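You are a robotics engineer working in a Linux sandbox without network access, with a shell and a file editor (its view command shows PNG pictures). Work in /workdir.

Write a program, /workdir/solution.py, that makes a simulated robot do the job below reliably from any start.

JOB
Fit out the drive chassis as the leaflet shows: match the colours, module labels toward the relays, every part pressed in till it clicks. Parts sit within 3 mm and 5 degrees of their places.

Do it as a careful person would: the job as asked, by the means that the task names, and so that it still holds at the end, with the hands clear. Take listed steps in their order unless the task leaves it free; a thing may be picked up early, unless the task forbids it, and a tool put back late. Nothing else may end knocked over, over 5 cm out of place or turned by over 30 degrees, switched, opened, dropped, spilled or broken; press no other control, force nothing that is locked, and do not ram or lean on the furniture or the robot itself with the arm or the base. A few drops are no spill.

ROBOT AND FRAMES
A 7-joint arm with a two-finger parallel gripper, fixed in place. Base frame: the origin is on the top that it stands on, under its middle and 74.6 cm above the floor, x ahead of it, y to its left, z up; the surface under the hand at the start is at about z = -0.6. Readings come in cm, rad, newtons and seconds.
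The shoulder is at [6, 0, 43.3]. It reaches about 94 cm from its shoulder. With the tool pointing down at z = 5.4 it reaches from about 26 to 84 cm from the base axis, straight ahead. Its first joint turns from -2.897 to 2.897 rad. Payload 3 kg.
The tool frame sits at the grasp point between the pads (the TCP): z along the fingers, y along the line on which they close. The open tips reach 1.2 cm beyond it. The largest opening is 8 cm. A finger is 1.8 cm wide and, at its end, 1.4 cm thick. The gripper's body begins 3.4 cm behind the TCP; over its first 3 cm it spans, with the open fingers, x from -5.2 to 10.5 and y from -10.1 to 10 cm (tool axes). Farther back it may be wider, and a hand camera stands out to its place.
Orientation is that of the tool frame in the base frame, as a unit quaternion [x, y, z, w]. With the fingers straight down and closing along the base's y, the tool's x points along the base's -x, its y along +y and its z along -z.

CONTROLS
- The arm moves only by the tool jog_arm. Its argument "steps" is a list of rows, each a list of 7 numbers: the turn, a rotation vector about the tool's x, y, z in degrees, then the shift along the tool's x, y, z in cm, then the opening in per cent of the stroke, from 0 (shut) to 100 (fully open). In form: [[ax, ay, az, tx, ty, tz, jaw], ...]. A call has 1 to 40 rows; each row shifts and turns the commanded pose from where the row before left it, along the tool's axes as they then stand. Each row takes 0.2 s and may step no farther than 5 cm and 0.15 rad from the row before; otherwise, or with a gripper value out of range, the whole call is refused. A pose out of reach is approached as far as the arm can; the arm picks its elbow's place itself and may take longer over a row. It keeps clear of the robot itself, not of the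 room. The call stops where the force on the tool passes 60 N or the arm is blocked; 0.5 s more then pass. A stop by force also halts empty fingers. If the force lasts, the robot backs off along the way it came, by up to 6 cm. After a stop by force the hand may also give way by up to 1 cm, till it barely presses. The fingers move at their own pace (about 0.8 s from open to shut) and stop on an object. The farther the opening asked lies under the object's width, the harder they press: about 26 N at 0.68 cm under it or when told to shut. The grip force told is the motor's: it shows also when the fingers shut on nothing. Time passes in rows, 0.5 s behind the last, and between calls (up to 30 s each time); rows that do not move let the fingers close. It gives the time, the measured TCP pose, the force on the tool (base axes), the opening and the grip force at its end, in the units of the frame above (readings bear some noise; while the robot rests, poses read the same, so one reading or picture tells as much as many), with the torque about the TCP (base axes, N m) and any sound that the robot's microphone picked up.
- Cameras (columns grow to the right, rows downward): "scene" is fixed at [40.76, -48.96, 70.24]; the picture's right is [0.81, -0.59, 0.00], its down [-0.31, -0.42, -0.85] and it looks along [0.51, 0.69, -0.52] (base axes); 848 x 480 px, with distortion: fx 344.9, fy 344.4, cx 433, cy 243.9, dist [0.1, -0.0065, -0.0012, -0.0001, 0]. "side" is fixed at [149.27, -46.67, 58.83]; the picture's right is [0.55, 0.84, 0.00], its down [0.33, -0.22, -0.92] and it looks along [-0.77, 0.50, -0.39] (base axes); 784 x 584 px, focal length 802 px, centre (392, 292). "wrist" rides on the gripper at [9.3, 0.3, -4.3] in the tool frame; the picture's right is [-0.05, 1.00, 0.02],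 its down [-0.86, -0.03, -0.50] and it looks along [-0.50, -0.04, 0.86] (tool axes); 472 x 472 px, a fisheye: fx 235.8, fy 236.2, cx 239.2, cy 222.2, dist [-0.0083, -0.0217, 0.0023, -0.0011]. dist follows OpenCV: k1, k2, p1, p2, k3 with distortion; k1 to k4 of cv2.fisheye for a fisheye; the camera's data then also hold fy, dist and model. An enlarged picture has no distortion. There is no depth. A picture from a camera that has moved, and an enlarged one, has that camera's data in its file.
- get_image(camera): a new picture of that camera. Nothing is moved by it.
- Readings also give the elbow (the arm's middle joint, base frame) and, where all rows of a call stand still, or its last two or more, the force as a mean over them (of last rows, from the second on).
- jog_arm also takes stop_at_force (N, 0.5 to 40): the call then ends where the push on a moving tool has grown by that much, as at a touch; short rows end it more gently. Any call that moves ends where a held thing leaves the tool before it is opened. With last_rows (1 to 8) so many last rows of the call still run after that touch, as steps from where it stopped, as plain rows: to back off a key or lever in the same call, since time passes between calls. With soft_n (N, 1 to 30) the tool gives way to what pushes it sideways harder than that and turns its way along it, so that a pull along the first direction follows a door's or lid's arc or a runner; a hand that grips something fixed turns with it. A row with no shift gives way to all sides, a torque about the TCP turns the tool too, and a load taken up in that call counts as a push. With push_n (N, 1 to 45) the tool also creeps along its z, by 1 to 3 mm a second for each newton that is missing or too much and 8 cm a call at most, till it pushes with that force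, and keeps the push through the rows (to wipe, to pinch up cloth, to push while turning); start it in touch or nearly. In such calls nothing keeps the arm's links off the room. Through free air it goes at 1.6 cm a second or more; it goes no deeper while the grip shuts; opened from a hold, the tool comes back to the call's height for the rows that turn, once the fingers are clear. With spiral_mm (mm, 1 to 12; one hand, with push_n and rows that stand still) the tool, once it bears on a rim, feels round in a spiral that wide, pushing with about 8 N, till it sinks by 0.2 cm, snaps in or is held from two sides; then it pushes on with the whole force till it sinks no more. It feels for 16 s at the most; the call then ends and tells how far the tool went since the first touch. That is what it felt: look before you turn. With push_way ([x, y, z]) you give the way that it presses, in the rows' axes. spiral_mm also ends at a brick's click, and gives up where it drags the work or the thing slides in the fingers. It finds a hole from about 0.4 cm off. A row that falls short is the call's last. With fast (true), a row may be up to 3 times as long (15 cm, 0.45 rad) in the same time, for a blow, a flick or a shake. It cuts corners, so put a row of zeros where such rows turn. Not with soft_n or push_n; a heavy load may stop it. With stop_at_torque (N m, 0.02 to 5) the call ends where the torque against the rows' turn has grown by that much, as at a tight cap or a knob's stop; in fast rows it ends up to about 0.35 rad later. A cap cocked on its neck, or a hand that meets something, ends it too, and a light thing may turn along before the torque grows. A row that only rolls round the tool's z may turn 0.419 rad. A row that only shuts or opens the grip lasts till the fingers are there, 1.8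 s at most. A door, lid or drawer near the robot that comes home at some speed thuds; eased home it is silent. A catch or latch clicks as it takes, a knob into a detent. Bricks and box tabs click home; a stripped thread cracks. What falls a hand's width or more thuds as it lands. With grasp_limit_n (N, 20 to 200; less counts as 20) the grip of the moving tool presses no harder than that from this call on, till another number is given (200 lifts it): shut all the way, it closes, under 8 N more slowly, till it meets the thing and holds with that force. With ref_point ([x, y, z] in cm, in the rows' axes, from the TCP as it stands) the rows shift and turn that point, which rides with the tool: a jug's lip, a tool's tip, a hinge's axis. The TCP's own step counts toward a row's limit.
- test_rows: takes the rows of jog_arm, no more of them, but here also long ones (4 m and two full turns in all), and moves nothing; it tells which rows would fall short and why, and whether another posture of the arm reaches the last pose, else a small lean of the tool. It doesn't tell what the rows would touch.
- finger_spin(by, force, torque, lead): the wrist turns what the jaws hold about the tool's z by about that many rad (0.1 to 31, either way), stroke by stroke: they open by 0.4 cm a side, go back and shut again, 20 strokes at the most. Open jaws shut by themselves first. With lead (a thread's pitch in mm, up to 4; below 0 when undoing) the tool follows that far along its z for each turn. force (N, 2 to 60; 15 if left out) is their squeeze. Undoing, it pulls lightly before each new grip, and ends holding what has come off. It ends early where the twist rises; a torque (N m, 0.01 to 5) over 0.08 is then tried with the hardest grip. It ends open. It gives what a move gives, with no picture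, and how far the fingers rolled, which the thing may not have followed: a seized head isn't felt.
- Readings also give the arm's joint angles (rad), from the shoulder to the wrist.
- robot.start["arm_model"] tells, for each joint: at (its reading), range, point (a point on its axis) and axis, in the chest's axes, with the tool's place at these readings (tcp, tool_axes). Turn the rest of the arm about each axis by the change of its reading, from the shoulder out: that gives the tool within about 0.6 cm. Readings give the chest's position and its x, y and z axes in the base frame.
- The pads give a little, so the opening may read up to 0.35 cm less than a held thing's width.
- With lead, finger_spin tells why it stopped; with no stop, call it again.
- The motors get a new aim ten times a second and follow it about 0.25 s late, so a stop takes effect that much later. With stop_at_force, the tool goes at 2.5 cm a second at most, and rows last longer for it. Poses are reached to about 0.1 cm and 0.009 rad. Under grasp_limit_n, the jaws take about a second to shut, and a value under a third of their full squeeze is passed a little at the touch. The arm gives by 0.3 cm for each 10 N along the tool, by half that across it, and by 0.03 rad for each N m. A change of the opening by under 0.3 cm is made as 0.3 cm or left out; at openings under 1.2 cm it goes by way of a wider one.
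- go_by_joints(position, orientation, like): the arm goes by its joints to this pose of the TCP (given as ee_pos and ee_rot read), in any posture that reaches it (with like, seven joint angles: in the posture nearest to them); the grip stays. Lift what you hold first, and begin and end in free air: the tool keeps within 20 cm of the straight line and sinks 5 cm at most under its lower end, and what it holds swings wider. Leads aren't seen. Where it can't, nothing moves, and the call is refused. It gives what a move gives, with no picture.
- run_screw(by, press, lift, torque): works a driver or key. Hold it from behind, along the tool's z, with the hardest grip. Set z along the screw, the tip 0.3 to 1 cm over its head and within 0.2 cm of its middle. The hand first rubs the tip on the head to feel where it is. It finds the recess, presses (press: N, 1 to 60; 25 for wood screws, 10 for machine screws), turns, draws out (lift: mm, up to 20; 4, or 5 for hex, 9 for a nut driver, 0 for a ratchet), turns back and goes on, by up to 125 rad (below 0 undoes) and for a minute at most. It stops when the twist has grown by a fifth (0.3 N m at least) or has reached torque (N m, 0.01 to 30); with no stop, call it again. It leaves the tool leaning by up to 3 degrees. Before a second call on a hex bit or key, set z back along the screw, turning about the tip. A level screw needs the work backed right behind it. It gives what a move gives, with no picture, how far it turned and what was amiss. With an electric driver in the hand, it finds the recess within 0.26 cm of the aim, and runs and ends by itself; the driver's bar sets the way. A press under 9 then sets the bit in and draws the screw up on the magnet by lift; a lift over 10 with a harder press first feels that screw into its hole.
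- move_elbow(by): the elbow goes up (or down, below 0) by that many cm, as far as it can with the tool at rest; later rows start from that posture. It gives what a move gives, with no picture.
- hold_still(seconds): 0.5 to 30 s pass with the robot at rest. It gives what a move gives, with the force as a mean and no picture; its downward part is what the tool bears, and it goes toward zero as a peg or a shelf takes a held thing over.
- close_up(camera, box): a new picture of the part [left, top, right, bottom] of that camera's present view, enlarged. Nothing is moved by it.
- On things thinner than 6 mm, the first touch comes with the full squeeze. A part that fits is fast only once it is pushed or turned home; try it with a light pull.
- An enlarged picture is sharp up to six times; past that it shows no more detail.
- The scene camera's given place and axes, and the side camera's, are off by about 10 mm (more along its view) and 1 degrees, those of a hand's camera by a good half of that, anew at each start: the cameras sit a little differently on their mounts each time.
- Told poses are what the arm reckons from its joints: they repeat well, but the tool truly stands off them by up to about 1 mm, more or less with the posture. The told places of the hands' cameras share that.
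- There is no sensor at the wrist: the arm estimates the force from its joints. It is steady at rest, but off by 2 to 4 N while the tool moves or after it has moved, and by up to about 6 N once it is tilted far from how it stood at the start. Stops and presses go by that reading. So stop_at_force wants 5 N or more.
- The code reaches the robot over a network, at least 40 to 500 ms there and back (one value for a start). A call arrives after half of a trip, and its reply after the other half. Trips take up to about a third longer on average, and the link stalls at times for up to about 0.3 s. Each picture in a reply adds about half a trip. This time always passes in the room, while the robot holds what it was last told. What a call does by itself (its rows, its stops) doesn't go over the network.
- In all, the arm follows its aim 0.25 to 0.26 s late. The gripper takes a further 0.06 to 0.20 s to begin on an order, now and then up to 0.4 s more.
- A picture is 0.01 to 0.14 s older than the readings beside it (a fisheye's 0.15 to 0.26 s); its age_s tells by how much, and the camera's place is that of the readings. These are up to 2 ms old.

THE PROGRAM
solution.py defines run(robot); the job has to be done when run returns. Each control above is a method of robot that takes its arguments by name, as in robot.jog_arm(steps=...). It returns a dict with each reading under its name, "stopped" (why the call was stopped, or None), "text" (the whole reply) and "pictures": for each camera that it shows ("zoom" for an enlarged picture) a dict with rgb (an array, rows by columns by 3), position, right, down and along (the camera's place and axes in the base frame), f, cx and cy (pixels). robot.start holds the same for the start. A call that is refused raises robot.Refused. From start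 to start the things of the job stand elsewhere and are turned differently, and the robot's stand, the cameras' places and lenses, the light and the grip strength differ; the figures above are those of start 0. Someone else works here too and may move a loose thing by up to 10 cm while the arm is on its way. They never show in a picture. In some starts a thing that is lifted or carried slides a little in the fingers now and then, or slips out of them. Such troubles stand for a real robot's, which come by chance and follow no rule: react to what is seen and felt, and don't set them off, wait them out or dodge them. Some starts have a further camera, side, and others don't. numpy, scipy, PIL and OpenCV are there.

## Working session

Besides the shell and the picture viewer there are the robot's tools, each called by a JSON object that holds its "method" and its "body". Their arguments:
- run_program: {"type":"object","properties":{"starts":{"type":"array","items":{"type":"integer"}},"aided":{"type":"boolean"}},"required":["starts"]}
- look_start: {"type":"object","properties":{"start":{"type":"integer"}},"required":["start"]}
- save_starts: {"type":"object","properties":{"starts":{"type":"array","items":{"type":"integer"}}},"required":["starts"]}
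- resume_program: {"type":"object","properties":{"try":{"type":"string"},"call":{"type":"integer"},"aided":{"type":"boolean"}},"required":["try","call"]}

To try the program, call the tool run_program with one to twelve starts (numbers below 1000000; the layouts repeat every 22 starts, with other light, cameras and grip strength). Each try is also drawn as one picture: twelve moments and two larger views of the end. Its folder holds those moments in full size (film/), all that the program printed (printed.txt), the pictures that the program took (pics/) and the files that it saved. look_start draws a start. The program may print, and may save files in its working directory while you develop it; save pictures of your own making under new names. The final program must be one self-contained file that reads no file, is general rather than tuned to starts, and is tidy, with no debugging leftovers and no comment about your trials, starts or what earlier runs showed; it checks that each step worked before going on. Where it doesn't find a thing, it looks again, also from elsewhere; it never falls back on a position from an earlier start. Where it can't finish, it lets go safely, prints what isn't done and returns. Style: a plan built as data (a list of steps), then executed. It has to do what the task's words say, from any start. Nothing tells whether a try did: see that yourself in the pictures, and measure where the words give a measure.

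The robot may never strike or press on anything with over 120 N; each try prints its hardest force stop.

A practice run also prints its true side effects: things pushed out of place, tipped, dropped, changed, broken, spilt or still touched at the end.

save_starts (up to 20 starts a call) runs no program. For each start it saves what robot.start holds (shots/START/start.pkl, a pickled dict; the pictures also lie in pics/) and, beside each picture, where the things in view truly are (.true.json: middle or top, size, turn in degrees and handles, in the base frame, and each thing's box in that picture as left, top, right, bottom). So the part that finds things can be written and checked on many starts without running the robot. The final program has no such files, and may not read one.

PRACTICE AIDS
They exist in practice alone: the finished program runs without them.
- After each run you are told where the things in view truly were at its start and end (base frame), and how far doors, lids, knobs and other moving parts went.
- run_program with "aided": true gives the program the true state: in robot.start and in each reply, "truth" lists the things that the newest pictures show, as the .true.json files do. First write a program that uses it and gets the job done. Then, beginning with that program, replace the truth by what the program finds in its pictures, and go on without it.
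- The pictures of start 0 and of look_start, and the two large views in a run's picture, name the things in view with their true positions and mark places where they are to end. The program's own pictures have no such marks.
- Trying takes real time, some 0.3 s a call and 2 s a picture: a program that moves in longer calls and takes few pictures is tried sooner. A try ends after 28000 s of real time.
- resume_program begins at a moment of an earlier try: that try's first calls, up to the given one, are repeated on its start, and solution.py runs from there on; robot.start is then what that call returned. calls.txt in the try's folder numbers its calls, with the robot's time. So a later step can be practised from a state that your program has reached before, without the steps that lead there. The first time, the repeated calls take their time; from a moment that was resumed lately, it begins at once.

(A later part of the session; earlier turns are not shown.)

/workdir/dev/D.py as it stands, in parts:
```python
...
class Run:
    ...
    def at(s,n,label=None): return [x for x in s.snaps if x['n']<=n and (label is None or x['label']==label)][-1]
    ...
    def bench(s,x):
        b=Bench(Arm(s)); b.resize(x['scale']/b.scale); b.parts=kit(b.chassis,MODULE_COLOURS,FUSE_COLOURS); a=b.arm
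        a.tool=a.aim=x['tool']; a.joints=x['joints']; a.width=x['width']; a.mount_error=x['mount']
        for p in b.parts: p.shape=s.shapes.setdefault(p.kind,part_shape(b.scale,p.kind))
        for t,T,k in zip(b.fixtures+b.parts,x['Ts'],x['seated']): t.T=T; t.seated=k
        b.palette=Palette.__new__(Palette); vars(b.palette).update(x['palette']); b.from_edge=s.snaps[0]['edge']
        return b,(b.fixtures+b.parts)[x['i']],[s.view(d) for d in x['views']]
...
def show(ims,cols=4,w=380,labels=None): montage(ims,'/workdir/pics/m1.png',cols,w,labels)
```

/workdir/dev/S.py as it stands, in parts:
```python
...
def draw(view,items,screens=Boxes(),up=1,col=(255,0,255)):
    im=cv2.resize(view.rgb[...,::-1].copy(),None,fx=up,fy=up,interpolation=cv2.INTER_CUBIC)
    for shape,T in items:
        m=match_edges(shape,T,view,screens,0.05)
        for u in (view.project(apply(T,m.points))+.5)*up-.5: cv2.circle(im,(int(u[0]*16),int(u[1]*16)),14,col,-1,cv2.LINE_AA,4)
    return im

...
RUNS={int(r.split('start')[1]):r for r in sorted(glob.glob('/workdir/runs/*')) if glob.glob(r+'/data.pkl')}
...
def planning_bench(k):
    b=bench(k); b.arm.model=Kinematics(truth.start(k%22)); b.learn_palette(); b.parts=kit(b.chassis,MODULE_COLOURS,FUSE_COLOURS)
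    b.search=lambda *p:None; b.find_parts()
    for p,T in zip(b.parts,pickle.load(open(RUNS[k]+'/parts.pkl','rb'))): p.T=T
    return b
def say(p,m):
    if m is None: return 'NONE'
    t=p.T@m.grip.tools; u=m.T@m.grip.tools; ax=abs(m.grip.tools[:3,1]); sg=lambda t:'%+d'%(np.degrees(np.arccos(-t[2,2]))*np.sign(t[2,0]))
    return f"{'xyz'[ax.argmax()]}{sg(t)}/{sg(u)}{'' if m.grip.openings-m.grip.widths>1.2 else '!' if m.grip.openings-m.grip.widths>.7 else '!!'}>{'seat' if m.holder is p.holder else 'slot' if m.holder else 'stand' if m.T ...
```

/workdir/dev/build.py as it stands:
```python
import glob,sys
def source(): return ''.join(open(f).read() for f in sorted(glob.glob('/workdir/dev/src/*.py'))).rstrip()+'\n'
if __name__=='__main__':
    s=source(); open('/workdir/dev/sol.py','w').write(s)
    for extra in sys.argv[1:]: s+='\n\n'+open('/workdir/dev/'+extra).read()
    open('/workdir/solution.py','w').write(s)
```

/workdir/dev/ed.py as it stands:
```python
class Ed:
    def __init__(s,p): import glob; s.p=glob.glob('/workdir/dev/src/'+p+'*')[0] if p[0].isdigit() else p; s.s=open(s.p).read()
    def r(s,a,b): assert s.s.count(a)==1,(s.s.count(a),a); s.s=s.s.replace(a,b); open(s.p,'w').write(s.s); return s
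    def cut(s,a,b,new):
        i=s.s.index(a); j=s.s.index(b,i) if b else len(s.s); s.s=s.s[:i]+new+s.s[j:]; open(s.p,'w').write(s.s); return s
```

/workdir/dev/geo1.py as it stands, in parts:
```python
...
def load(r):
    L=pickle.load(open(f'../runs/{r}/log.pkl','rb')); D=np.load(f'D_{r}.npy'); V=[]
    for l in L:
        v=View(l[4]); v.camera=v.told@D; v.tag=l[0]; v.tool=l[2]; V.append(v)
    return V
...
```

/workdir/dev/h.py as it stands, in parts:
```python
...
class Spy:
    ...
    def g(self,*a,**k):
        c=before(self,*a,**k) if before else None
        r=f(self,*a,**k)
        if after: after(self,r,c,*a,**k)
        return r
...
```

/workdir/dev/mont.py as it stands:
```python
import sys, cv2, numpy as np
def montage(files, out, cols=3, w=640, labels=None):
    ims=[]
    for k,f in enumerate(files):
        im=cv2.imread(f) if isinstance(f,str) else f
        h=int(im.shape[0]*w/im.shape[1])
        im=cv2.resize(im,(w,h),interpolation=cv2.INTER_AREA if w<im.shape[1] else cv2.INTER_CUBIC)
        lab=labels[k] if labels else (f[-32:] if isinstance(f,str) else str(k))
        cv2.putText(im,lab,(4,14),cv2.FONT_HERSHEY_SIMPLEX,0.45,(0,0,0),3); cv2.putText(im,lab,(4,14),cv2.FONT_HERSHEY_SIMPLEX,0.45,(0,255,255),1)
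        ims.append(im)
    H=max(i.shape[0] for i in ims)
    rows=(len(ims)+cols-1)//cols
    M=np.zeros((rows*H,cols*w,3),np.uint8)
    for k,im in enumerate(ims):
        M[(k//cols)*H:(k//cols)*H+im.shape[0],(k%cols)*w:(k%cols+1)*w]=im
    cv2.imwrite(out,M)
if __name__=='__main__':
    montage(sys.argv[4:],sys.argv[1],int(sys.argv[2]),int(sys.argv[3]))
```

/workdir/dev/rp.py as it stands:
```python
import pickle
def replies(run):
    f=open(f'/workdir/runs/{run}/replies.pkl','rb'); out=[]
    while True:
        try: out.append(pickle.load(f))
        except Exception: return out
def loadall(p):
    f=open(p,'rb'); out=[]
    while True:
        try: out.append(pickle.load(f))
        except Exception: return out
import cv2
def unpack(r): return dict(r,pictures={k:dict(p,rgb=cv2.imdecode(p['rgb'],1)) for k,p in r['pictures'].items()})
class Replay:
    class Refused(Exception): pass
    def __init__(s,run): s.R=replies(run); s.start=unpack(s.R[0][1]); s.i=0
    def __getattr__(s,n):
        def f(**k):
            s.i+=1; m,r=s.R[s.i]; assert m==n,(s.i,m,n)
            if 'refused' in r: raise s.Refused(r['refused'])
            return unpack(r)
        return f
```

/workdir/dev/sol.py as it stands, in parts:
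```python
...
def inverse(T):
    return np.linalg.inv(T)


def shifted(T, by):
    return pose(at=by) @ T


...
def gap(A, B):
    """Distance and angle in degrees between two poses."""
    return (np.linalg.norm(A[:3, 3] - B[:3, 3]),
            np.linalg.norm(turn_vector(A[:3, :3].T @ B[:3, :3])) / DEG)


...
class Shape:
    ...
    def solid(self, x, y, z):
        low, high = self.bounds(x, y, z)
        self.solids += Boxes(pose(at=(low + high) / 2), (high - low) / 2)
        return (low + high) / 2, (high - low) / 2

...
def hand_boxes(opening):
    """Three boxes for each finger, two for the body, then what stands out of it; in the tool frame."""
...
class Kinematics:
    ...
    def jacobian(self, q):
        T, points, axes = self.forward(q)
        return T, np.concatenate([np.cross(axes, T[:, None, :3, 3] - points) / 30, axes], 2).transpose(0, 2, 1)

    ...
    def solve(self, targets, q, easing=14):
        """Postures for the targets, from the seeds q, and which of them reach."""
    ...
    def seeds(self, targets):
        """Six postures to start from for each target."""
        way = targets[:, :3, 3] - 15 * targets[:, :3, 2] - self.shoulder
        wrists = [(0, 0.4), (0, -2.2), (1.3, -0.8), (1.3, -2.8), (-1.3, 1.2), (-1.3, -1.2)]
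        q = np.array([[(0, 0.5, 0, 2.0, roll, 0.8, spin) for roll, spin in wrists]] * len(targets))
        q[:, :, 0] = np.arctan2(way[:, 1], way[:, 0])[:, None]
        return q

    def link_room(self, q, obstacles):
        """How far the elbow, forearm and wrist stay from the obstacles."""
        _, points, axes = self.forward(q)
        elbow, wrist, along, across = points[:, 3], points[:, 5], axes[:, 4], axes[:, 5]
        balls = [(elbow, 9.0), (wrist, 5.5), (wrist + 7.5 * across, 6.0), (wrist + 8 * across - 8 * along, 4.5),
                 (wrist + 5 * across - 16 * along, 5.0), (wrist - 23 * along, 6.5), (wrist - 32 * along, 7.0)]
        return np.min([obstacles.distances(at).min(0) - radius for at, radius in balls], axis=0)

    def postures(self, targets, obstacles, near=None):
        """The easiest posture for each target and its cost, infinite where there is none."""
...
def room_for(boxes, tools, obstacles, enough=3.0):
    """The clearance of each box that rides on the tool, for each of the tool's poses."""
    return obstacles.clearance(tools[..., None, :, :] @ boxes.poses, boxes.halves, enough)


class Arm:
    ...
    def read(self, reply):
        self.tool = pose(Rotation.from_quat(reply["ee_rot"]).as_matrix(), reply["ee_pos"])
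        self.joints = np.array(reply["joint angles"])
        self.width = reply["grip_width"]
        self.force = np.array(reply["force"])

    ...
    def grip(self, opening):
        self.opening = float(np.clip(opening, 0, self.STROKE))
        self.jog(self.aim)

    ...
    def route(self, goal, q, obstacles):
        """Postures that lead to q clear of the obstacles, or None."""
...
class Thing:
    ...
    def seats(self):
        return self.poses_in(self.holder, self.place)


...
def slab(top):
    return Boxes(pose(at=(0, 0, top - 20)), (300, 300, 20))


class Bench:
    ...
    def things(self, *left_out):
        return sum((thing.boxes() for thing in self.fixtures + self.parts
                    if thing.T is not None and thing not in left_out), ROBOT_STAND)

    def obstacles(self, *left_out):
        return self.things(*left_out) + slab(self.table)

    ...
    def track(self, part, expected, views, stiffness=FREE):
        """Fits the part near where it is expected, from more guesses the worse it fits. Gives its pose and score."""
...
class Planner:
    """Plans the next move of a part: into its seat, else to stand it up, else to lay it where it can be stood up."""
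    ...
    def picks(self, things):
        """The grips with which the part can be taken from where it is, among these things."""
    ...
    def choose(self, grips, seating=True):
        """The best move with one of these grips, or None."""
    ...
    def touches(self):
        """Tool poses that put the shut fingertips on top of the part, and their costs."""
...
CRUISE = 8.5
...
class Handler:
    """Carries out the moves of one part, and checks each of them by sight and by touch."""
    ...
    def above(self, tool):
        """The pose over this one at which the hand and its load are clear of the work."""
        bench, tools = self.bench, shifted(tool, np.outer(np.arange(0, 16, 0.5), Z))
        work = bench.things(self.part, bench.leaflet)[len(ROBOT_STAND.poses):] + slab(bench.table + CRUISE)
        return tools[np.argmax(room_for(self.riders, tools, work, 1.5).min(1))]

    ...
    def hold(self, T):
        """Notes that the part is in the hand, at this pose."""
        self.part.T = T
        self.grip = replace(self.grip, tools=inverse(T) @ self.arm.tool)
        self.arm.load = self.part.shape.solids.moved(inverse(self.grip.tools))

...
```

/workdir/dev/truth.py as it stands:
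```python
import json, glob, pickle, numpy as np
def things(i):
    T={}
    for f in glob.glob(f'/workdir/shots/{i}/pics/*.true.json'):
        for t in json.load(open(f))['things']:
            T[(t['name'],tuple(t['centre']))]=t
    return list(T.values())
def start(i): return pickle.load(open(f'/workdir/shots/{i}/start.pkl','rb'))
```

```bash
cd /workdir/dev; ./lg 015_start117 170 200 | grep "truth white p"; cat > t12.py <<'E'
from D import *
r=Run('015_start117'); x=r.at(183,'measure'); b,p,v=r.bench(x)
T,s=b.track(p,x['T'],v); print(s,gap(T,x['T']))
ims=[draw(v[0],[(p.shape,x['T'])]),draw(v[0],[(p.shape,T)])]
print(r.R[319][1]['text'][-300:])
show(ims,2,450)
E
python3 t12.py;  ./lg 015_start117 415 450 | grep -vP "truth (?!orange drive)"
```

```text
[178] truth white power module (47.0, 14.7, 5.5) 127.0 0
[179] truth white power module (47.0, 14.8, 10.9) 128.0 9
[180] truth white power module (55.2, 39.8, 12.9) -144.0 9
[181] truth white power module (55.2, 39.8, 10.9) -144.0 9
[185] truth white power module (55.2, 39.8, 15.9) -144.0 9
[186] truth white power module (47.3, 15.0, 10.8) 128.0 11
[188] truth white power module (47.3, 15.0, 4.3) 128.0 11
[189] truth white power module (47.3, 14.9, 4.0) 128.0 11
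[190] truth white power module (47.0, 14.7, 3.5) 128.0 0
0.4334277315834353 (np.float64(0.6361703173774959), np.float64(5.404950902788958))
es: [-0.213, 0.689, -0.033, 1.789, -0.159, 1.077, -2.309]
elbow: [31.78, -5.88, 62.41]
chest position: [0.02, 0.02, 43.3]
chest axes: [[1.0, 0.0002, -0.0001], [-0.0002, 1.0, -0.0001], [0.0001, 0.0001, 1.0]]
heard: thud
stopped: the held thing left the tool; the commanded pose is now the measured one
[415] . go_ 0 [52.17 -7.12 16.62] F [-1. -1. 0.] w 7.75 0 
[416] . hol 0 [52.17 -7.11 16.61] F [-1. -1. 0.] w 7.75 0 
[418] . go_ 0 [57.94 2.79 12.95] F [-1. -3. -0.] w 7.75 0 
[419] . hol 0 [57.94 2.79 12.94] F [-1. -3. -0.] w 7.75 0 
[420] INSPECT orange module [61. -9.5 0.9] 0.98 [61.33 -9.26 0.7 ] up[-1. 0. 0.]
[420] PLAN orange module y-29/+60 o1.6 w6.14>stand:7 tcp[-0.82 0. 0.94] to[ 60. -17. 2.43] 461
[421] . jog 1 [57.94 2.79 12.95] F [-1. -3. -0.] w 7.75 0 
[422] . go_ 0 [ 61.23 -10.18 14.99] F [-2. -2. -0.] w 7.75 0 
[423] . go_ 0 [ 61.23 -10.2 11.1 ] F [-1. -2. -0.] w 7.75 0 
[424] . hol 0 [ 61.21 -10.18 11.11] F [-1. -2. -0.] w 7.75 0 
[425] sight 0.97 d[ 0. -0.02 0.02] r[ 0. -0. 0.]
[426] . jog 15 12 [ 61.24 -10.19 4.03] F [ 0. -2. -0.] w 7.75 0 
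[427] sight 0.97 d[ 0. 0.01 -0.01] r[ 0. 0. -0.3]
[428] . jog 2 [ 61.21 -10.18 3.75] F [-1. -2. 0.] w 7.75 0 
[429] . jog 9 8 [ 61.25 -10.15 1.54] F [-1. -3. -0.] w 7.75 0 
[430] truth orange drive module (61.3, -9.3, 0.7) -134.0 90
[430] . jog 1 [ 61.23 -10.15 1.53] F [-1. -3. -0.] w 6.14 24 
[431] truth orange drive module (61.3, -9.2, 2.7) -54.0 90
[431] . jog 6 [ 61.25 -10.09 3.52] F [-1. -3. -2.] w 6.14 24 
[432] truth orange drive module (61.3, -9.2, 10.7) -130.0 90
[432] . jog 7 [ 61.17 -10.07 11.51] F [-1. -3. -1.] w 6.14 24 
[433] truth orange drive module (61.2, -9.2, 14.5) 149.0 90
[433] . go_ 0 [ 61.08 -10.06 15.35] F [-1. -3. -1.] w 6.14 24 
[434] truth orange drive module (61.5, -12.8, 14.5) 127.0 67
[434] . go_ 0 [ 61.16 -13.58 15.34] F [-1. -3. -0.] w 6.14 24 
[435] truth orange drive module (60.0, -17.0, 14.4) 90.0 0
[435] . go_ 0 [ 59.97 -17.83 15.33] F [-1. -4. -1.] w 6.14 24 
[436] truth orange drive module (60.0, -17.0, 12.4) 90.0 0
[436] . go_ 0 [ 60. -17.81 13.35] F [-1. -3. 0.] w 6.14 24 
[437] . hol 0 [ 59.99 -17.8 13.34] F [-1. -3. -0.] w 6.14 24 
[438] measure 0.97 d[ 0.03 -0.01 -0.01] r[ 0.2 -0. 0. ] [ 59.98 -16.98 12.48] up[-0. 0. 1.]
[439] truth orange drive module (60.0, -17.0, 4.8) 90.0 0
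[439] . jog 16 15 [ 60.02 -17.75 5.74] F [-2. -2. -0.] w 6.14 24 
[440] measure 0.97 d[-0. 0.01 -0.01] r[ 0. 0.3 -0.1] [ 60.02 -16.94 4.89] up[0. 0. 1.]
[441] truth orange drive module (60.0, -16.9, 2.5) 90.0 7
[441] . jog 4 [ 60.02 -17.73 5.11] F [-4. -3. 4.] w 6.11 24 
[442] . jog 2 [ 60.01 -17.78 5.11] F [-4. -2. 10.] w 6.11 24 
[443] . jog 17 7 [ 59.98 -17.77 5.11] F [-3. -4. 0.] w 6.11 24 stopped in row 3: touch
[443] SETBACK it didn't come down where it should
orange module: it didn't come down where it should
[444] truth orange drive module (59.9, -17.0, 4.5) 90.0 7
[444] . jog 6 [ 60. -17.84 7.09] F [-0. -3. -2.] w 6.11 24 
[445] truth orange drive module (60.0, -17.0, 11.0) 90.0 7
[445] . jog 6 [ 60. -17.82 13.62] F [-2. -3. -1.] w 6.11 24 
[446] truth orange drive module (59.9, -16.9, 13.0) 90.0 7
[446] . go_ 0 [ 59.96 -17.77 15.6 ] F [-1. -4. 0.] w 6.11 24 
[447] truth orange drive module (63.0, -12.3, 13.4) 119.0 71
[447] . go_ 0 [ 61.18 -13.6 14.9 ] F [-2. -4. 0.] w 6.11 24 
[448] truth orange drive module (61.5, -7.6, 14.8) 80.0 97
[448] . go_ 0 [ 61.19 -10.25 15.7 ] F [-2. -2. -1.] w 6.11 23 
[449] truth orange drive module (61.6, -7.6, 11.2) 80.0 97
[449] . go_ 0 [ 61.26 -10.23 12.06] F [-2. -2. 1.] w 6.11 23 
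[450] truth orange drive module (61.6, -7.6, 11.2) 81.0 97
[450] . hol 0 [ 61.24 -10.21 12.07] F [-2. -2. 1.] w 6.11 23 
```

View /workdir/pics/m1.png

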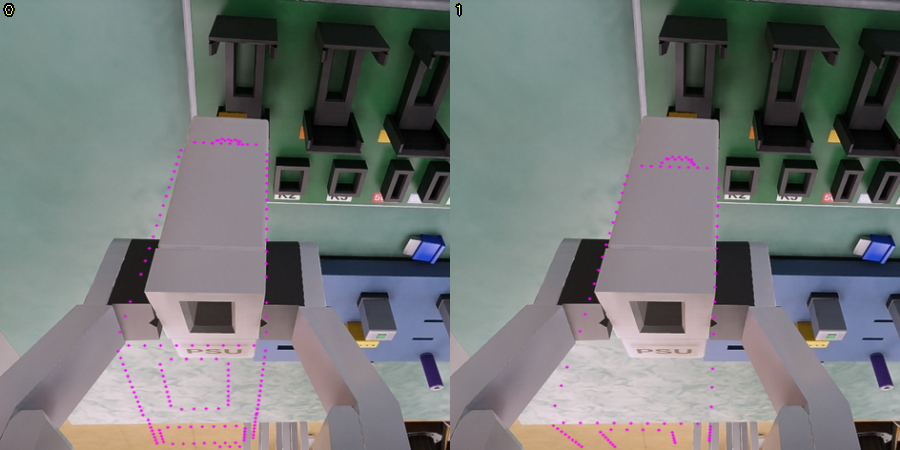

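```bash
cd /workdir/dev; for r in 111 116 117; do echo == $r; ./lg 015_start$r 170 1400 | grep -E "INSPECT|SETBACK" | grep -v -E "battery|refused" | cut -c1-120; done; ./lg 015_start111 738 760 | grep -v "truth" | cut -c1-130 | tail -12;  ./lg 015_start116 1050 1066 | grep -v "truth" | cut -c1-130
```

```text
== 111
[173] INSPECT relay K3 [62.5 52. 0.54] 0.26 None
[179] INSPECT relay K3 [48.5 52.5 2.44] 0.98 [48.43 52.38 2.64] up[0. 0. 1.]
[188] INSPECT white plug [62.5 52. 0.54] 0.87 [62.99 52.11 0.25] up[ 1. -0. 0.01]
[759] SETBACK it doesn't lie where it did
[767] INSPECT relay K1 [ 61.5 -14. 3.36] 0.97 [ 60.86 -14.05 3.36] up[-0.01 0.01 1. ]
== 116
[175] INSPECT relay K3 [37.5 47.5 2.99] 0.97 [37.13 47.47 3.13] up[-0.01 -0. 1. ]
[181] INSPECT white plug [40.5 56. 2.99] 0.94 [40.53 56.09 2.42] up[-0.01 0.02 1. ]
[193] SETBACK the held thing left the tool; the commanded pose is now the measured one
[202] INSPECT white module [50.99 20.93 0.99] 0.1 None
[252] INSPECT white module [40.5 12.5 1.43] 0.97 [39.97 11.93 1.23] up[ 1. -0. -0.]
[269] INSPECT white module [43.49 13.99 1.23] 0.98 [43.8 14.16 1.2 ] up[ 1. -0.01 -0.01]
[594] INSPECT orange plug [26. 69.01 0.87] 0.91 [25.9 69.57 0.75] up[ 1. -0. 0.]
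[835] SETBACK stopped in row 1: the held thing left the tool; the commanded pose is now the measured one
[844] INSPECT relay K1 [63. 4.02 2.91] 0.85 [63.28 4.17 2.98] up[ 1. 0.01 -0.03]
[860] SETBACK the held thing left the tool; the commanded pose is now the measured one
[869] INSPECT relay K1 [63.06 4.07 2.91] 0.93 [65.9 3.92 2.98] up[ 1. 0.01 -0.02]
[994] SETBACK the held thing left the tool; the commanded pose is now the measured one
[1003] INSPECT relay K3 [37.69 52.9 2.91] 0.96 [37.84 52.36 3.9 ] up[ 0.02 -0.01 1. ]
[1059] SETBACK the arm can't get there
[1118] INSPECT red fuse [13.19 57.93 0.58] 0.96 [13.19 57.9 0.44] up[1. 0.01 0.07]
[1234] SETBACK stopped in row 7: the held thing left the tool; the commanded pose is now the measured one
[1243] INSPECT blue fuse [37.59 61.08 2.93] 0.89 [38.19 59.89 2.18] up[ 1. -0. -0.09]
[1338] INSPECT blue fuse [50.02 40.56 3.16] 0.91 [50.06 40.54 3.17] up[-0. -0.02 1. ]
== 117
[183] SETBACK it can't be made out in the fingers
[244] INSPECT white module [46.97 14.71 5.7 ] 0.88 [47.06 14.77 3.49] up[-0. -0. 1.]
[319] SETBACK the held thing left the tool; the commanded pose is now the measured one
[420] INSPECT orange module [61. -9.5 0.9] 0.98 [61.33 -9.26 0.7 ] up[-1. 0. 0.]
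[443] SETBACK it didn't come down where it should
[504] INSPECT orange module [61.38 -9.33 1.1 ] 0.98 [61.67 -7.74 0.73] up[-1. -0. 0.]
[518] SETBACK the held thing left the tool; the commanded pose is now the measured one
[575] INSPECT orange module [61.61 -7.8 3.12] 0.95 [60.08 -7.18 0.74] up[-1. 0. 0.]
[653] INSPECT white plug [44.16 61. 0.27] 0.95 [44.16 61.09 0.25] up[ 1. 0.01 -0. ]
[694] SETBACK the held thing left the tool; the commanded pose is now the measured one
[703] INSPECT white plug [60.71 17.46 2.38] 0.0 None
[752] INSPECT white plug [66. 14. 2.46] 0.93 [65.88 13.93 2.13] up[ 1. -0.02 -0.01]
[824] SETBACK stopped in row 3: the held thing left the tool; the commanded pose is now the measured one
[833] INSPECT yellow plug [26.92 56.64 2.38] 0.95 [26.94 56.71 1.94] up[ 0. -0.02 1. ]
[881] INSPECT teal plug [40.92 64.46 0.27] 0.93 [41.04 64.51 0.28] up[ 1. -0.02 -0.02]
[1062] INSPECT relay K3 [16.3 67.67 0.54] 0.9 [15.97 68.03 0.51] up[ 1. 0.01 -0.05]
[1144] INSPECT red fuse [ 9.04 55. -0.07] 0.97 [ 9.05 55. -0.06] up[1. 0. 0.07]
[1282] INSPECT blue fuse [27.44 38.91 -0.06] 0.96 [27.31 38.3 -0.01] up[1. 0.02 0.07]
[751] let go at [ 61.48 -14.03 3.36] up[-0. -0. 1.] in holder [-12.27 36.52 0.29] click False
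[752] . jog 6 [ 61.46 -15.02 6.2 ] F [ 0. -2. -1.] w 3.84 0 
[753] . jog 5 [ 61.44 -15.01 12.08] F [ 1. -1. 0.] w 3.84 0 
[753] PLAN relay K1 x+7/+7 o1.6 w2.11>seat:1 tcp[0. 0.04 1.6 ] to[66.24 22.54 3.08] 966
[754] . jog 1 [ 61.46 -15.01 12.08] F [ 1. -1. 0.] w 3.84 0 
[755] . go_ 0 [ 61.44 -14.98 14.06] F [ 1. -0. 0.] w 3.84 0 
[756] . go_ 0 [ 61.52 -13.95 14.1 ] F [ 0. 0. -1.] w 3.84 0 
[757] . go_ 0 [ 61.51 -14.01 10.95] F [ 1. -0. 2.] w 3.84 0 
[758] . hol 0 [ 61.5 -14. 10.95] F [ 1. -0. 2.] w 3.84 0 
[759] SETBACK it doesn't lie where it did
relay K1: it doesn't lie where it did
[760] . jog 6 [ 61.53 -14.01 12.96] F [ 0. -0. -2.] w 3.84 0 
[1050] . go_ 0 [12.15 58.86 11.85] F [-0. 1. -2.] w 4.5 0 
[1051] . hol 0 [12.14 58.85 11.81] F [-1. 1. -2.] w 4.5 0 
[1052] sight 0.96 d[-0.02 -0.01 -0. ] r[0. 0. 0.1]
[1053] . jog 18 12 [12.1 58.81 3.16] F [-1. 0. -2.] w 4.5 0 
[1054] sight 0.97 d[ 0. 0. -0.01] r[0. 0. 0.2]
[1055] . jog 2 [12.09 58.79 2.86] F [-1. 2. -1.] w 4.5 0 
[1056] . jog 5 8 [12.08 58.78 1.74] F [-1. 1. 0.] w 4.5 0 
[1057] . jog 1 [12.07 58.8 1.76] F [-1. 1. -1.] w 2.77 68 
[1058] . jog 6 [12.08 58.81 3.78] F [-0. 2. -2.] w 2.77 68 
[1059] . jog 7 [12.09 58.81 11.77] F [ 1. 2. -2.] w 2.77 68 
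[1059] SETBACK the arm can't get there
red fuse: the arm can't get there
[1060] . jog 6 [12.1 58.75 13.8 ] F [-0. 0. -2.] w 2.77 68 
[1061] . jog 3 [12.06 58.78 16.8 ] F [-2. 0. -2.] w 2.77 68 
[1062] . go_ 0 [12.16 58.89 11.81] F [-2. 0. -0.] w 2.77 68 
[1063] . hol 0 [12.16 58.87 11.83] F [-2. -0. -1.] w 2.77 68 
[1064] . jog 16 10 [12.16 58.88 4.35] F [ 0. 0. -2.] w 2.77 68 
[1065] . jog 13 7 [12.29 58.87 1.86] F [-1. 1. -2.] w 2.77 68 
[1066] . jog 1 [12.28 58.88 1.86] F [-1. 1. -1.] w 4.46 0 
[1066] let go at [13.19 57.93 0.58] up[1. 0.01 0.07] in holder [36.04 26.51 -2.63] click True
```

```bash
cd /workdir/dev; sed -n 45,130p src/60_parts.py
```

```text
    screens, total, weights = screens + part.shape.solids.grown(-0.06).moved(T), 0, 1
    for view in views:
        pixels = view.project(points)
        weight = (dot(normals, unit(view.eye - points)).clip(0) * view.shows(pixels)
                  * ((screens + view.hand).first_hit(view.eye, points - view.eye) > 1))
        total, weights = total + weight @ palette.likeness(part.colour, sample(view.rgb, pixels)), weights + weight.sum()
    return total / weights


def directions(count):
    """Unit vectors spread evenly over the sphere."""
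    z, angle = np.linspace(1, -1, count), 2.39996 * np.arange(count)
    return np.c_[np.sqrt(1 - z ** 2) * np.cos(angle), np.sqrt(1 - z ** 2) * np.sin(angle), z]


def orientations(kind, resting):
    """Orientations to try: those on one of its faces, or all. Only a module has a front and a back."""
    ups = np.array([Z, -Z, X, Y, -X, -Y]) if resting else directions(110)
    ups = ups if kind == "module" else ups[ups[:, 0] + ups[:, 1] >= 0]
    return np.concatenate([with_up(up, np.arange(0, 360, 10 if resting else 15)) for up in ups])


ASPECTS = directions(150)


@cache
def aspects(shape):
    """For each direction of view, the weights of the shape's edge points and of its skin points."""
    inner, edges, skins = shape.solids.grown(-0.06), [], []
    for eye in 20 * ASPECTS:
        points, _, weight = shape.edges_from(eye)
        edges.append(~shape.fine * weight * (inner.first_hit(eye, points - eye) > 1))
        points, normals = shape.skin[:, :3], shape.skin[:, 3:]
        skins.append(dot(normals, unit(eye - points)).clip(0) * (inner.first_hit(eye, points - eye) > 1))
    return np.array(edges), np.array(skins)


def votes(shape, turns, centre, offsets, view, likeness):
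    """How well the view's edges and colours speak for the shape, as orientations by offsets from the centre."""
    cell, side = 1.3 * shape.spacing, 56
    sight, distance = unit(view.eye - centre), np.linalg.norm(view.eye - centre)
    axes = with_up(sight, [0])[0]
    ticks = (np.arange(side) - side // 2) * cell
    pixels = view.project(centre + ticks[None, :, None] * axes[0] + ticks[:, None, None] * axes[1])
    blur = 0.45 * cell * view.resolution(centre)
    laid = sample(cv2.GaussianBlur(view.rgb.astype(np.float32), (0, 0), blur), pixels)
    edges = doubled_edges(laid)
    layers = cv2.GaussianBlur(np.dstack([edges.real, edges.imag, 2 * likeness(laid) - 1]).astype(np.float32), (0, 0), 0.6)

    def cells(points):
        at = np.round(points[..., :2] * distance / (distance - points[..., 2:]) / cell).astype(int)
        return 3 * (at[..., 1] * side + at[..., 0])

    seen, count = axes @ turns, layers.size
    edge_weight, skin_weight = (weights[(seen[:, 2] @ ASPECTS.T).argmax(1)] for weights in aspects(shape))
    row, line = np.nonzero(edge_weight[:, ::2])
    at, along = (dot(seen[row], shape.lines[2 * line, None, k:k + 3]) for k in (0, 3))
    tangent = along[:, 0] + 1j * along[:, 1]
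    doubled = edge_weight[row, 2 * line] * tangent ** 2 / (np.abs(tangent) + 1e-6)
    skin_weight = skin_weight * np.select([shape.paint == "body", shape.paint == "black"], [1, -0.5])
    skin_row, spot = np.nonzero(skin_weight)
    columns = np.r_[cells(at), cells(at) + 1, cells(dot(seen[skin_row], shape.skin[spot, None, :3])) + 2]
    used, columns = np.unique(columns, return_inverse=True)
    templates = csr_matrix((np.r_[doubled.real, doubled.imag, skin_weight[skin_row, spot]].astype(np.float32),
                            (np.r_[row, row, skin_row], columns)), (len(turns), len(used)))
    shifts, back = np.unique(cells(offsets @ axes.T), return_inverse=True)
    return (templates @ layers.ravel()[(used[:, None] + shifts + 3 * (side + 1) * (side // 2)) % count])[:, back]


def rough_poses(shape, turns, centre, views, likeness, count):
    """The best few of these orientations, each at its best place near the centre."""
    offsets = 1.5 * shape.spacing * (np.indices((17, 17, 17)).reshape(3, -1).T - 8)
    offsets = offsets[np.linalg.norm(offsets, axis=1) < 13 * shape.spacing]
    score = sum(votes(shape, turns, centre, offsets, view, likeness) for view in views)
    best, found = score.max(1), []
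    for _ in range(count):
        i = best.argmax()
        found.append(pose(turns[i], centre + offsets[score[i].argmax()]))
        best[dot(turns, turns[i]).sum(1) > 1 + 2 * np.cos(28 * DEG)] = -np.inf
    return found
```

```bash
cd /workdir/dev; export OMP_NUM_THREADS=1 OPENBLAS_NUM_THREADS=1; ./lg 015_start117 1126 1140 | grep -v "truth" | cut -c1-150; cat > t12.py <<'E'
from D import *
r=Run('015_start117')
for n in range(1126,1140): print(n,r.R[n][0],r.R[n][1].get('joint angles'),r.R[n][1].get('elbow'))
x=r.at(1130,'plan'); b,p,v=r.bench(x); pl=Planner(b,p); m=pl.choose(pl.picks(pl.things)); print(b.arm.model.postures((p.T@m.grip.tools)[None],b.obstacles(p),b.arm.joints))
r=Run('015_start119')
for n in range(1035,1052):
    if r.R[n][0][0]=='g' and r.R[n][0][1]=='o': print(n,r.R[n][0],r.R[n][1].get('joint angles'),r.R[n][1].get('ee_pos'))
r=Run('015_start116'); x=r.at(1058,'plan'); b,p,v=r.bench(x); pl=Planner(b,p); m=pl.choose(pl.picks(pl.things)); print(say(p,m))
a=b.arm; a.read(r.R[1059][1]); h=Handler(b,p); h.grip=m.grip; h.hold(a.tool@inverse(m.grip.tools)); goal=m.T@m.grip.tools; a.opening=0
q,c=a.model.postures(goal[None],b.obstacles(p),a.joints); print(q,c,a.joints); ab=h.above(shifted(goal,5*Z)); q,ok=a.model.solve(ab[None],q[0],3); print(q,ok,ab[:3,3]-goal[:3,3])
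print(a.route(ab,q[0],b.things(p)+slab(b.table+CRUISE)))
E
python3 t12.py
```

```text
[1126] . jog 6 [44.56 41.79 7.28] F [ 1. -1. 0.] w 2.85 0 
[1127] . jog 3 [44.49 41.78 10.76] F [-0. -1. 0.] w 2.85 0 
[1128] CHECK relay K3 True 0.9
[1128] PLAN red fuse y-25/+60 o1.6 w2.88>slot:11 tcp[1.12 0. 1.29] to[36.15 56.21 1.95] 1259
[1129] . jog 1 [44.5 41.81 10.77] F [-0. -1. 0.] w 4.46 0 
[1130] . go_ 0 [44.5 41.8 13.18] F [-2. 0. -0.] w 4.46 0 
[1131] . go_ 0 [26.76 50.19 13.14] F [-1. 0. 1.] w 4.46 0 
[1132] REFUSED go_by_joints it found no way there; nothing moved
[1132] SETBACK a move was refused: it found no way there; nothing moved
[1133] . go_ 0 [20.54 51.89 12.28] F [-1. -1. -0.] w 4.46 0 
[1134] . go_ 0 [14.39 53.29 12.22] F [-2. -2. -0.] w 4.46 0 
[1135] REFUSED go_by_joints it found no way there; nothing moved
[1135] SETBACK a move was refused: it found no way there; nothing moved
[1136] REFUSED go_by_joints it found no way there; nothing moved
[1136] SETBACK a move was refused: it found no way there; nothing moved
red fuse: a move was refused: it found no way there; nothing moved
[1137] . jog 6 [14.44 53.27 14.25] F [-1. -1. -1.] w 4.46 0 
[1138] . jog 3 [14.43 53.33 17.23] F [-0. -1. -1.] w 4.46 0 
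[1139] . go_ 0 [16.37 60.46 15.63] F [-1. -0. -0.] w 4.46 0 
[1140] . hol 0 [16.36 60.46 15.65] F [-1. -0. -0.] w 4.46 0 
1126 jog_arm [0.806, 0.731, 0.017, 2.066, -0.016, 0.335, -1.367] [24.8, 19.81, 61.29]
1127 jog_arm [0.799, 0.642, 0.024, 2.107, -0.021, 0.387, -1.363] [23.59, 18.39, 63.7]
1128 close_up None None
1129 jog_arm [0.799, 0.642, 0.024, 2.105, -0.021, 0.387, -1.363] [23.59, 18.39, 63.7]
1130 go_by_joints [0.794, 0.581, 0.03, 2.126, -0.024, 0.426, -1.36] [22.8, 17.5, 65.23]
1131 go_by_joints [1.525, 0.562, -0.305, 2.241, -0.162, 0.325, 0.091] [9.58, 23.3, 65.92]
1132 go_by_joints None None
1133 go_by_joints [1.778, 0.602, -0.421, 2.265, -0.173, 0.26, 0.555] [4.27, 24.31, 65.11]
1134 go_by_joints [2.061, 0.656, -0.56, 2.286, -0.159, 0.195, 1.012] [-1.79, 23.88, 64.09]
1135 go_by_joints None None
1136 go_by_joints None None
1137 jog_arm [2.082, 0.6, -0.588, 2.306, -0.175, 0.23, 1.004] [-1.5, 22.69, 65.51]
1138 jog_arm [2.119, 0.522, -0.632, 2.325, -0.201, 0.286, 1.0] [-1.0, 20.91, 67.41]
1139 go_by_joints [1.395, 0.616, 0.007, 1.96, -0.016, 0.565, 0.686] [10.29, 24.6, 64.31]
(array([[ 2.21 ,  1.028, -0.53 ,  2.138,  0.001, -0.017,  1.45 ]]), array([0.608]))
1039 go_by_joints [1.243, -0.307, 0.033, 2.335, -0.173, 1.161, -1.267] [21.46, 41.62, 45.46]
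1044 go_by_joints [1.838, -0.311, 0.049, 2.34, -0.171, 1.155, -1.269] [-5.24, 42.89, 45.44]
1049 go_by_joints None None
1050 go_by_joints None None
1051 go_by_joints None None
y+48/-37>slot:13
[[ 0.985  1.093  0.304  1.45  -0.82   1.251 -3.524]] [1.803] [ 1.676  1.004 -0.059  1.377 -0.461  1.473 -0.48 ]
[[ 0.93   0.889  0.374  1.572 -0.788  1.34  -3.548]] [False] [0.  0.  9.5]
[array([ 1.684,  0.928, -0.067,  1.416, -0.459,  1.506, -0.498]), array([ 1.381,  0.862,  0.061,  1.516, -0.552,  1.414, -2.068]), array([ 0.93 ,  0.889,  0.374,  1.572, -0.788,  1.34 , -3.548]), array([ 0.93 ,  0.889,  0.374,  1.572, -0.788,  1.34 , -3.548])]
```

```bash
cd /workdir/dev; export OMP_NUM_THREADS=1 OPENBLAS_NUM_THREADS=1
python3 - <<'E'
from ed import Ed
Ed('20').r("""        for x, y in ((1.25, 1.25), (1.68, 0.6), (0.6, 1.68)):
            shape.solid(x, y, (-1.6, 1.7))
""","""        for x, y, low in ((1.25, 1.25, -0.5), (1.25, 1.25, -1.6), (1.68, 0.6, -1.6), (0.6, 1.68, -1.6)):
            shape.solid(x, y, (low, 1.7))
""")
Ed('40').r("""        low[3] = 0.62
        for step in range(easing + 10):
            T, J = self.jacobian(q)
""","""        low[3], high[0] = STRAIGHTEST_ELBOW, FARTHEST_LEFT
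        for step in range(easing + 10):
            T, J = self.jacobian(q)
            if step > easing:
                J *= ((low < q) & (q < high))[:, None]
""").r("""class Setback(Exception):""","""STRAIGHTEST_ELBOW, FARTHEST_LEFT = 0.6, 1.95


class Setback(Exception):""")
Ed('70').r("(-45, -10, 25, 60, 95, 120)","(-45, -10, 25, 60, 95)")
E
for r in 111 116 117 119; do grep -E "  push" /workdir/runs/015_start$r/log.txt | awk '{printf "%s%s(%s) ", $6, ($4=="True"?"":"!"), $8}'; echo; done
cat > t11.py <<'E'
from S import *
for k,i in ((110,10),(131,4)):
    b=planning_bench(k); p=b.parts[i]; m=b.arm.model
    for q in b.parts[:i]: q.T=q.seats()[0]; q.seated=True
    pl=Planner(b,p); g=pl.grips; g=g[g.tools[:,:3,2]@p.T[2,:3]<-.45]; tools=p.T@g.tools
    q,reached=m.solve(np.repeat(tools,6,0),m.seeds(tools).reshape(-1,7)); lr=np.where(reached,m.link_room(q,pl.things+pl.table),-99).reshape(-1,6).max(1)
    room=np.array([room_for(hand_boxes(w+.6),t,pl.things+pl.table) for t,w in zip(tools,g.widths)])
    print(k,len(tools),(lr>-99).sum())
    for j in [j for j in np.argsort(-room.min(1)) if lr[j]>-99][:6]: print(g.tools[j,:3,3],g.tools[j,:3,1],'tilt',np.degrees(np.arccos(-tools[j,2,2])).round()*np.sign(tools[j,2,0]),g.areas[j],lr[j].round(1),room[j].round(1))
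    tools,costs=pl.touches(); print('touches',np.isfinite(costs).sum())
E
python3 t11.py
```

```text
32.1(-0.04) 16.6(-0.02) 30.6(0.04) 33.3(0.01) 33.7(-0.12) 35.9(-0.12) 33.3(-0.14) 33.5(-0.08) 27.6(-0.00) 32.3(-0.01) 28.9(0.04) 22.9(0.00) 26.9(0.02) 31.5(-0.03) 
29.2(0.03) 30.2(0.04) 24.9(0.01) 28.8(-0.02) 14.7(-0.07) 8.7(-0.09) 10.5(-0.02) 17.5(0.41) 38.5(-0.06) 31.8(0.01) 35.7(0.00) 26.2(0.01) 14.2(-0.03) 1.8(-0.02) 
10.0(0.05) 13.8(-0.01) 11.3(-0.01) 14.1(0.27) 15.3(-0.05) 15.0(-0.02) 17.4(0.01) 32.4(-0.06) 19.2(0.02) 13.5!(0.91) 15.1!(1.00) 13.5!(0.96) 14.6!(0.92) 15.1!(0.95) 32.9(-0.23) 21.3(0.03) 15.4(-0.08) 
25.0(-0.05) 26.5(-0.02) 32.2(-0.07) 30.6(-0.07) 19.1(-0.03) 17.2(-0.04) 14.4(-0.06) 15.6(-0.08) 18.4(-0.03) 21.8(0.02) 28.0(0.04) 14.4(-0.02) 22.3(-0.00) 3.2(-0.06) 
110 3230 110
[ 1.529 -0.115 -0.01 ] [ 0.  0. -1.] tilt 22.0 0.36 10.5 [ 0.1  0.3  2.   1.2  2.5  2.7 -0.6  1.4  2.7  3.   3.   3.   3. ]
[ 1.529 -0.115 -0.01 ] [0. 0. 1.] tilt -22.0 0.36 10.7 [ 1.2  2.5  2.7  0.1  0.3  2.  -0.6  1.4  3.   3.   3.   1.4  3. ]
[ 1.278 -0.115 -0.01 ] [0. 0. 1.] tilt -22.0 0.76 10.4 [ 0.9  2.2  2.7 -0.   0.1  1.8 -0.8  1.1  3.   3.   3.   1.1  2.9]
[ 1.278 -0.115 -0.01 ] [ 0.  0. -1.] tilt 22.0 0.76 10.2 [-0.   0.1  1.8  0.9  2.2  2.7 -0.8  1.1  2.4  3.   3.   3.   3. ]
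[ 1.511 -0.15  -0.01 ] [0. 0. 1.] tilt -29.0 0.36 8.9 [ 1.1  2.3  2.6  0.   0.2  1.8 -0.9  1.1  3.   3.   3.  -0.   1.8]
[ 1.511 -0.15  -0.01 ] [ 0.  0. -1.] tilt 29.0 0.36 8.2 [ 0.   0.2  1.8  1.1  2.3  2.6 -0.9  1.1  1.8  3.   3.   3.   3. ]
touches 16
131 3368 97
[ 1.453 -0.15   0.   ] [ 0.  0. -1.] tilt 30.0 0.28 3.7 [0.7 1.9 1.8 0.2 0.2 1.6 2.2 1.5 1.5 3.  3.  3.  3. ]
[ 1.431 -0.183  0.   ] [ 0.  0. -1.] tilt 38.0 0.28 1.7 [0.7 1.7 1.6 0.1 0.1 1.3 1.7 0.7 0.6 2.8 3.  3.  3. ]
[ 1.254 -0.15   0.   ] [ 0.  0. -1.] tilt 30.0 0.56 3.5 [0.5 1.7 1.7 0.1 0.1 1.4 2.  1.4 1.3 3.  3.  3.  3. ]
[ 1.232 -0.183  0.   ] [ 0.  0. -1.] tilt 38.0 0.52 1.3 [ 0.5  1.6  1.5 -0.  -0.   1.1  1.5  0.6  0.4  2.6  3.   3.   3. ]
[ 1.033 -0.183  0.   ] [ 0.  0. -1.] tilt 38.0 0.88 0.9 [ 0.3  1.4  1.4 -0.1 -0.2  0.9  1.3  0.5  0.2  2.5  3.   3.   3. ]
[ 0.834 -0.183  0.   ] [ 0.  0. -1.] tilt 38.0 1.24 0.4 [ 0.1  1.2  1.3 -0.1 -0.3  0.7  1.1  0.3 -0.   2.3  3.   3.   3. ]
touches 1
```

```bash
cd /workdir/dev; export OMP_NUM_THREADS=1 OPENBLAS_NUM_THREADS=1; ./lg 015_start117 1170 1270 | grep -E "PLAN|measure|refit|push|let go|sight|truth red" | cut -c1-130 | awk '/truth/{t=$0;next}{if(/push|measure/)print t; print}' | head -42;  ./lg 015_start117 1248 1266 | grep -vP "truth (?!red)" | cut -c1-130
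```

```text
[1171] truth red flat fuse (26.8, 56.5, 2.9) -55.0 1
[1174] push False False peak 13.5 left 0.91
[1175] truth red flat fuse (26.6, 56.5, 4.4) -55.0 1
[1176] measure 0.93 d[-0.05 -0. -0.03] r[-0.3 0.2 0. ] [26.67 56.53 4.44] up[ 0. -0. 1.]
[1177] refit plug tray 0.92 d[-0.01 0.02 -0.02] r[ 0. 0. -0.]
[1180] truth red flat fuse (26.7, 56.5, 2.9) -55.0 1
[1183] push False False peak 15.1 left 1.00
[1184] truth red flat fuse (26.7, 56.5, 4.3) -55.0 1
[1185] measure 0.9 d[0.02 0.01 0.03] r[ 0.1 -0. 0.1] [26.71 56.52 4.28] up[-0. 0. 1.]
[1186] refit plug tray 0.91 d[ 0.01 -0.01 0.01] r[ 0. -0. 0.]
[1191] truth red flat fuse (26.7, 56.6, 2.9) -55.0 2
[1192] push False False peak 13.5 left 0.96
[1193] truth red flat fuse (26.6, 56.6, 4.3) -55.0 1
[1194] measure 0.77 d[ 0.07 -0.01 -0.03] r[-0.4 -0.2 -0.5] [26.63 56.6 4.33] up[-0. -0.01 1. ]
[1195] refit plug tray 0.91 d[ 0.01 -0. 0. ] r[ 0. -0. 0.]
[1201] truth red flat fuse (26.8, 56.4, 2.9) -55.0 1
[1201] push False False peak 14.6 left 0.92
[1202] truth red flat fuse (26.7, 56.3, 4.4) -56.0 1
[1203] measure 0.89 d[-0.06 -0.02 0.02] r[-0.1 0.1 0.2] [26.75 56.4 4.4 ] up[ 0.01 -0.01 1. ]
[1204] refit plug tray 0.91 d[ 0. -0. 0.] r[ 0. -0. 0.]
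[1209] truth red flat fuse (26.5, 56.4, 2.9) -56.0 1
[1210] push False False peak 15.1 left 0.95
[1211] truth red flat fuse (26.5, 56.4, 4.4) -55.0 1
[1212] measure 0.93 d[-0.01 0.03 0.03] r[0.1 0.1 0.2] [26.59 56.5 4.39] up[ 0. -0. 1.]
[1213] refit plug tray 0.91 d[ 0. -0. 0.] r[ 0. -0. 0.]
[1217] let go at [26.89 56.65 1.96] up[-0. -0. 1.] in holder [ 2.09 -23.29 -0.71] click False
[1219] PLAN red fuse x+0/+0 o1.6 w1.15>seat:4 tcp[0. 0. 2.01] to[41.6 39.71 2.64] 1345
[1226] sight 0.94 d[ 0.08 0.1 -0.04] r[ 0. -0. -0.7]
[1228] sight 0.98 d[ 0.02 -0. 0.01] r[ 0. -0. -0.2]
[1238] truth red flat fuse (41.5, 39.7, 11.2) 36.0 1
[1239] measure 0.91 d[ 0.04 -0.04 0.01] r[ 1.1 -0.7 -0.3] [41.57 39.72 11.13] up[-0.02 -0.01 1. ]
[1240] refit chassis 0.79 d[ 0. 0.01 -0.04] r[ 0. -0. -0.]
[1241] truth red flat fuse (41.6, 39.7, 5.0) 36.0 1
[1242] measure 0.91 d[-0.01 0.01 -0.01] r[-0. -0.2 0.2] [41.61 39.68 4.99] up[ 0. -0.01 1. ]
[1243] refit chassis 0.79 d[-0.01 0.01 0.02] r[ 0. -0. 0.]
[1260] truth red flat fuse (41.6, 39.7, 2.6) 36.0 0
[1260] push True True peak 32.9 left -0.23
[1261] let go at [41.62 39.72 2.4 ] up[0. 0. 1.] in holder [-0.02 0.03 -0.24] click True
[1248] truth red flat fuse (41.5, 39.7, 3.4) 36.0 1
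[1248] . jog 1 [41.58 39.68 5.43] F [-3. -4. 12.] w 1.08 24 
[1249] truth red flat fuse (41.6, 39.7, 3.3) 36.0 1
[1249] . jog 1 [41.59 39.66 5.37] F [-4. -5. 16.] w 1.08 24 
[1250] . jog 1 [41.6 39.67 5.37] F [-5. -5. 18.] w 1.08 24 
[1251] truth red flat fuse (41.6, 39.7, 3.1) 36.0 1
[1251] . jog 1 [41.63 39.65 5.17] F [-4. -4. 18.] w 1.08 24 
[1252] . jog 1 [41.62 39.64 5.17] F [-4. -3. 20.] w 1.08 25 
[1253] . jog 1 [41.62 39.64 5.16] F [-4. -4. 23.] w 1.08 24 
[1254] truth red flat fuse (41.6, 39.7, 3.0) 36.0 1
[1254] . jog 1 [41.67 39.67 5.07] F [-3. -5. 26.] w 1.08 24 
[1255] . jog 1 [41.69 39.65 5.07] F [-2. -5. 27.] w 1.08 23 
[1256] truth red flat fuse (41.6, 39.7, 3.0) 36.0 2
[1256] . jog 1 [41.7 39.66 5.04] F [-3. -2. 30.] w 1.08 24 
[1257] truth red flat fuse (41.6, 39.7, 3.0) 36.0 3
[1257] . jog 1 [41.74 39.69 5.02] F [-2. -3. 33.] w 1.08 24 
[1258] truth red flat fuse (41.6, 39.7, 2.6) 35.0 0
[1258] . jog 1 [41.63 39.63 4.49] F [-3. 0. 24.] w 1.08 24 heard: snap
[1259] . jog 1 [41.64 39.63 4.48] F [-4. -3. 30.] w 1.08 24 
[1260] truth red flat fuse (41.6, 39.7, 2.6) 36.0 0
[1260] . jog 3 [41.66 39.65 4.48] F [-4. -0. 6.] w 1.08 24 
[1260] push True True peak 32.9 left -0.23
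[1261] . jog 1 [41.65 39.65 4.48] F [-2. -2. 1.] w 1.89 0 
[1261] let go at [41.62 39.72 2.4 ] up[0. 0. 1.] in holder [-0.02 0.03 -0.24] click True
[1262] . jog 6 [41.73 39.57 6.27] F [-1. -2. -0.] w 1.89 0 
[1263] . jog 4 [41.72 39.54 10.71] F [-1. -1. 0.] w 1.89 0 
[1264] CHECK red fuse True 0.96
[1264] DRAG blue fuse 8.3 ('[30.83 44.76 1.58] up[ 0. 0. -1.]', array([-3.75, -6.5 , 0. ]))
[1265] . jog 1 [41.73 39.54 10.73] F [-1. -2. 1.] w 0.0 19 
[1266] . go_ 0 [38.17 41.51 11.43] F [-2. -1. 0.] w 0.0 19 
```

```bash
cd /workdir/dev; export OMP_NUM_THREADS=1 OPENBLAS_NUM_THREADS=1; cat > t12.py <<'E'
from D import *
out={}
for k,r in RUNS.items():
    if not glob.glob(r+'/parts.pkl'): continue
    Ts,s,_=pickle.load(open(r+'/fix.pkl','rb')); P=pickle.load(open(r+'/parts.pkl','rb'))
    for i,T in enumerate(P):
        if i>3 and T is not None and T[2,2]>.95:
            l=(inverse(Ts[3])@T)[:3,3]/s
            out.setdefault(('PPPPRRRFFB'[i-4],round(l[0]),round(l[1]/3)),[]).append(l)
for k,v in sorted(out.items()): print(k,len(v),np.mean(v,0),np.std(v,0))
r=Run('015_start117'); x=r.at(1177,'refit'); b,t,v=r.bench(x)
x2=[s for s in r.snaps if s['label']=='inspect'][7]; v2=r.bench(x2)[2]
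show([draw(w,[(t.shape,t.T)]) for w in v[:1]+v2[:1]],2,500)
E
python3 t12.py
```

```text
('B', 5, 2) 1 [5.139 6.533 3.715] [0. 0. 0.]
('B', 6, 2) 1 [5.949 5.054 3.704] [0. 0. 0.]
('B', 6, 3) 1 [6.002 9.082 3.711] [0. 0. 0.]
('B', 7, 2) 3 [6.771 6.024 3.676] [0.28  1.071 0.006]
('B', 8, 2) 1 [8.457 6.238 3.603] [0. 0. 0.]
('B', 8, 3) 2 [8.175 9.187 3.691] [0.187 0.305 0.031]
('B', 9, 2) 1 [8.603 6.242 3.713] [0. 0. 0.]
('B', 9, 3) 1 [9.179 8.942 3.678] [0. 0. 0.]
('F', -1, 2) 2 [-1.059  6.978  2.553] [0.038 0.014 0.004]
('F', 3, 2) 1 [3.489 6.986 2.582] [0. 0. 0.]
('P', -6, -3) 2 [-5.983 -8.999  2.5  ] [0.031 0.019 0.013]
('P', 0, -3) 1 [ 0.083 -9.014  2.542] [0. 0. 0.]
('P', 0, -1) 5 [-0.002 -1.526  2.543] [0.04  0.018 0.02 ]
('P', 0, 0) 4 [-0.005 -1.468  2.548] [0.054 0.025 0.016]
('P', 6, -3) 2 [ 5.999 -8.994  2.54 ] [0.04  0.022 0.006]
('R', -6, -1) 4 [-5.981 -1.519  3.308] [0.048 0.011 0.009]
('R', -6, 0) 4 [-6.016 -1.482  3.306] [0.058 0.012 0.007]
('R', -6, 2) 3 [-5.998  6.996  3.297] [0.02  0.034 0.024]
('R', 6, -1) 8 [ 6.002 -1.517  3.307] [0.047 0.016 0.009]
```

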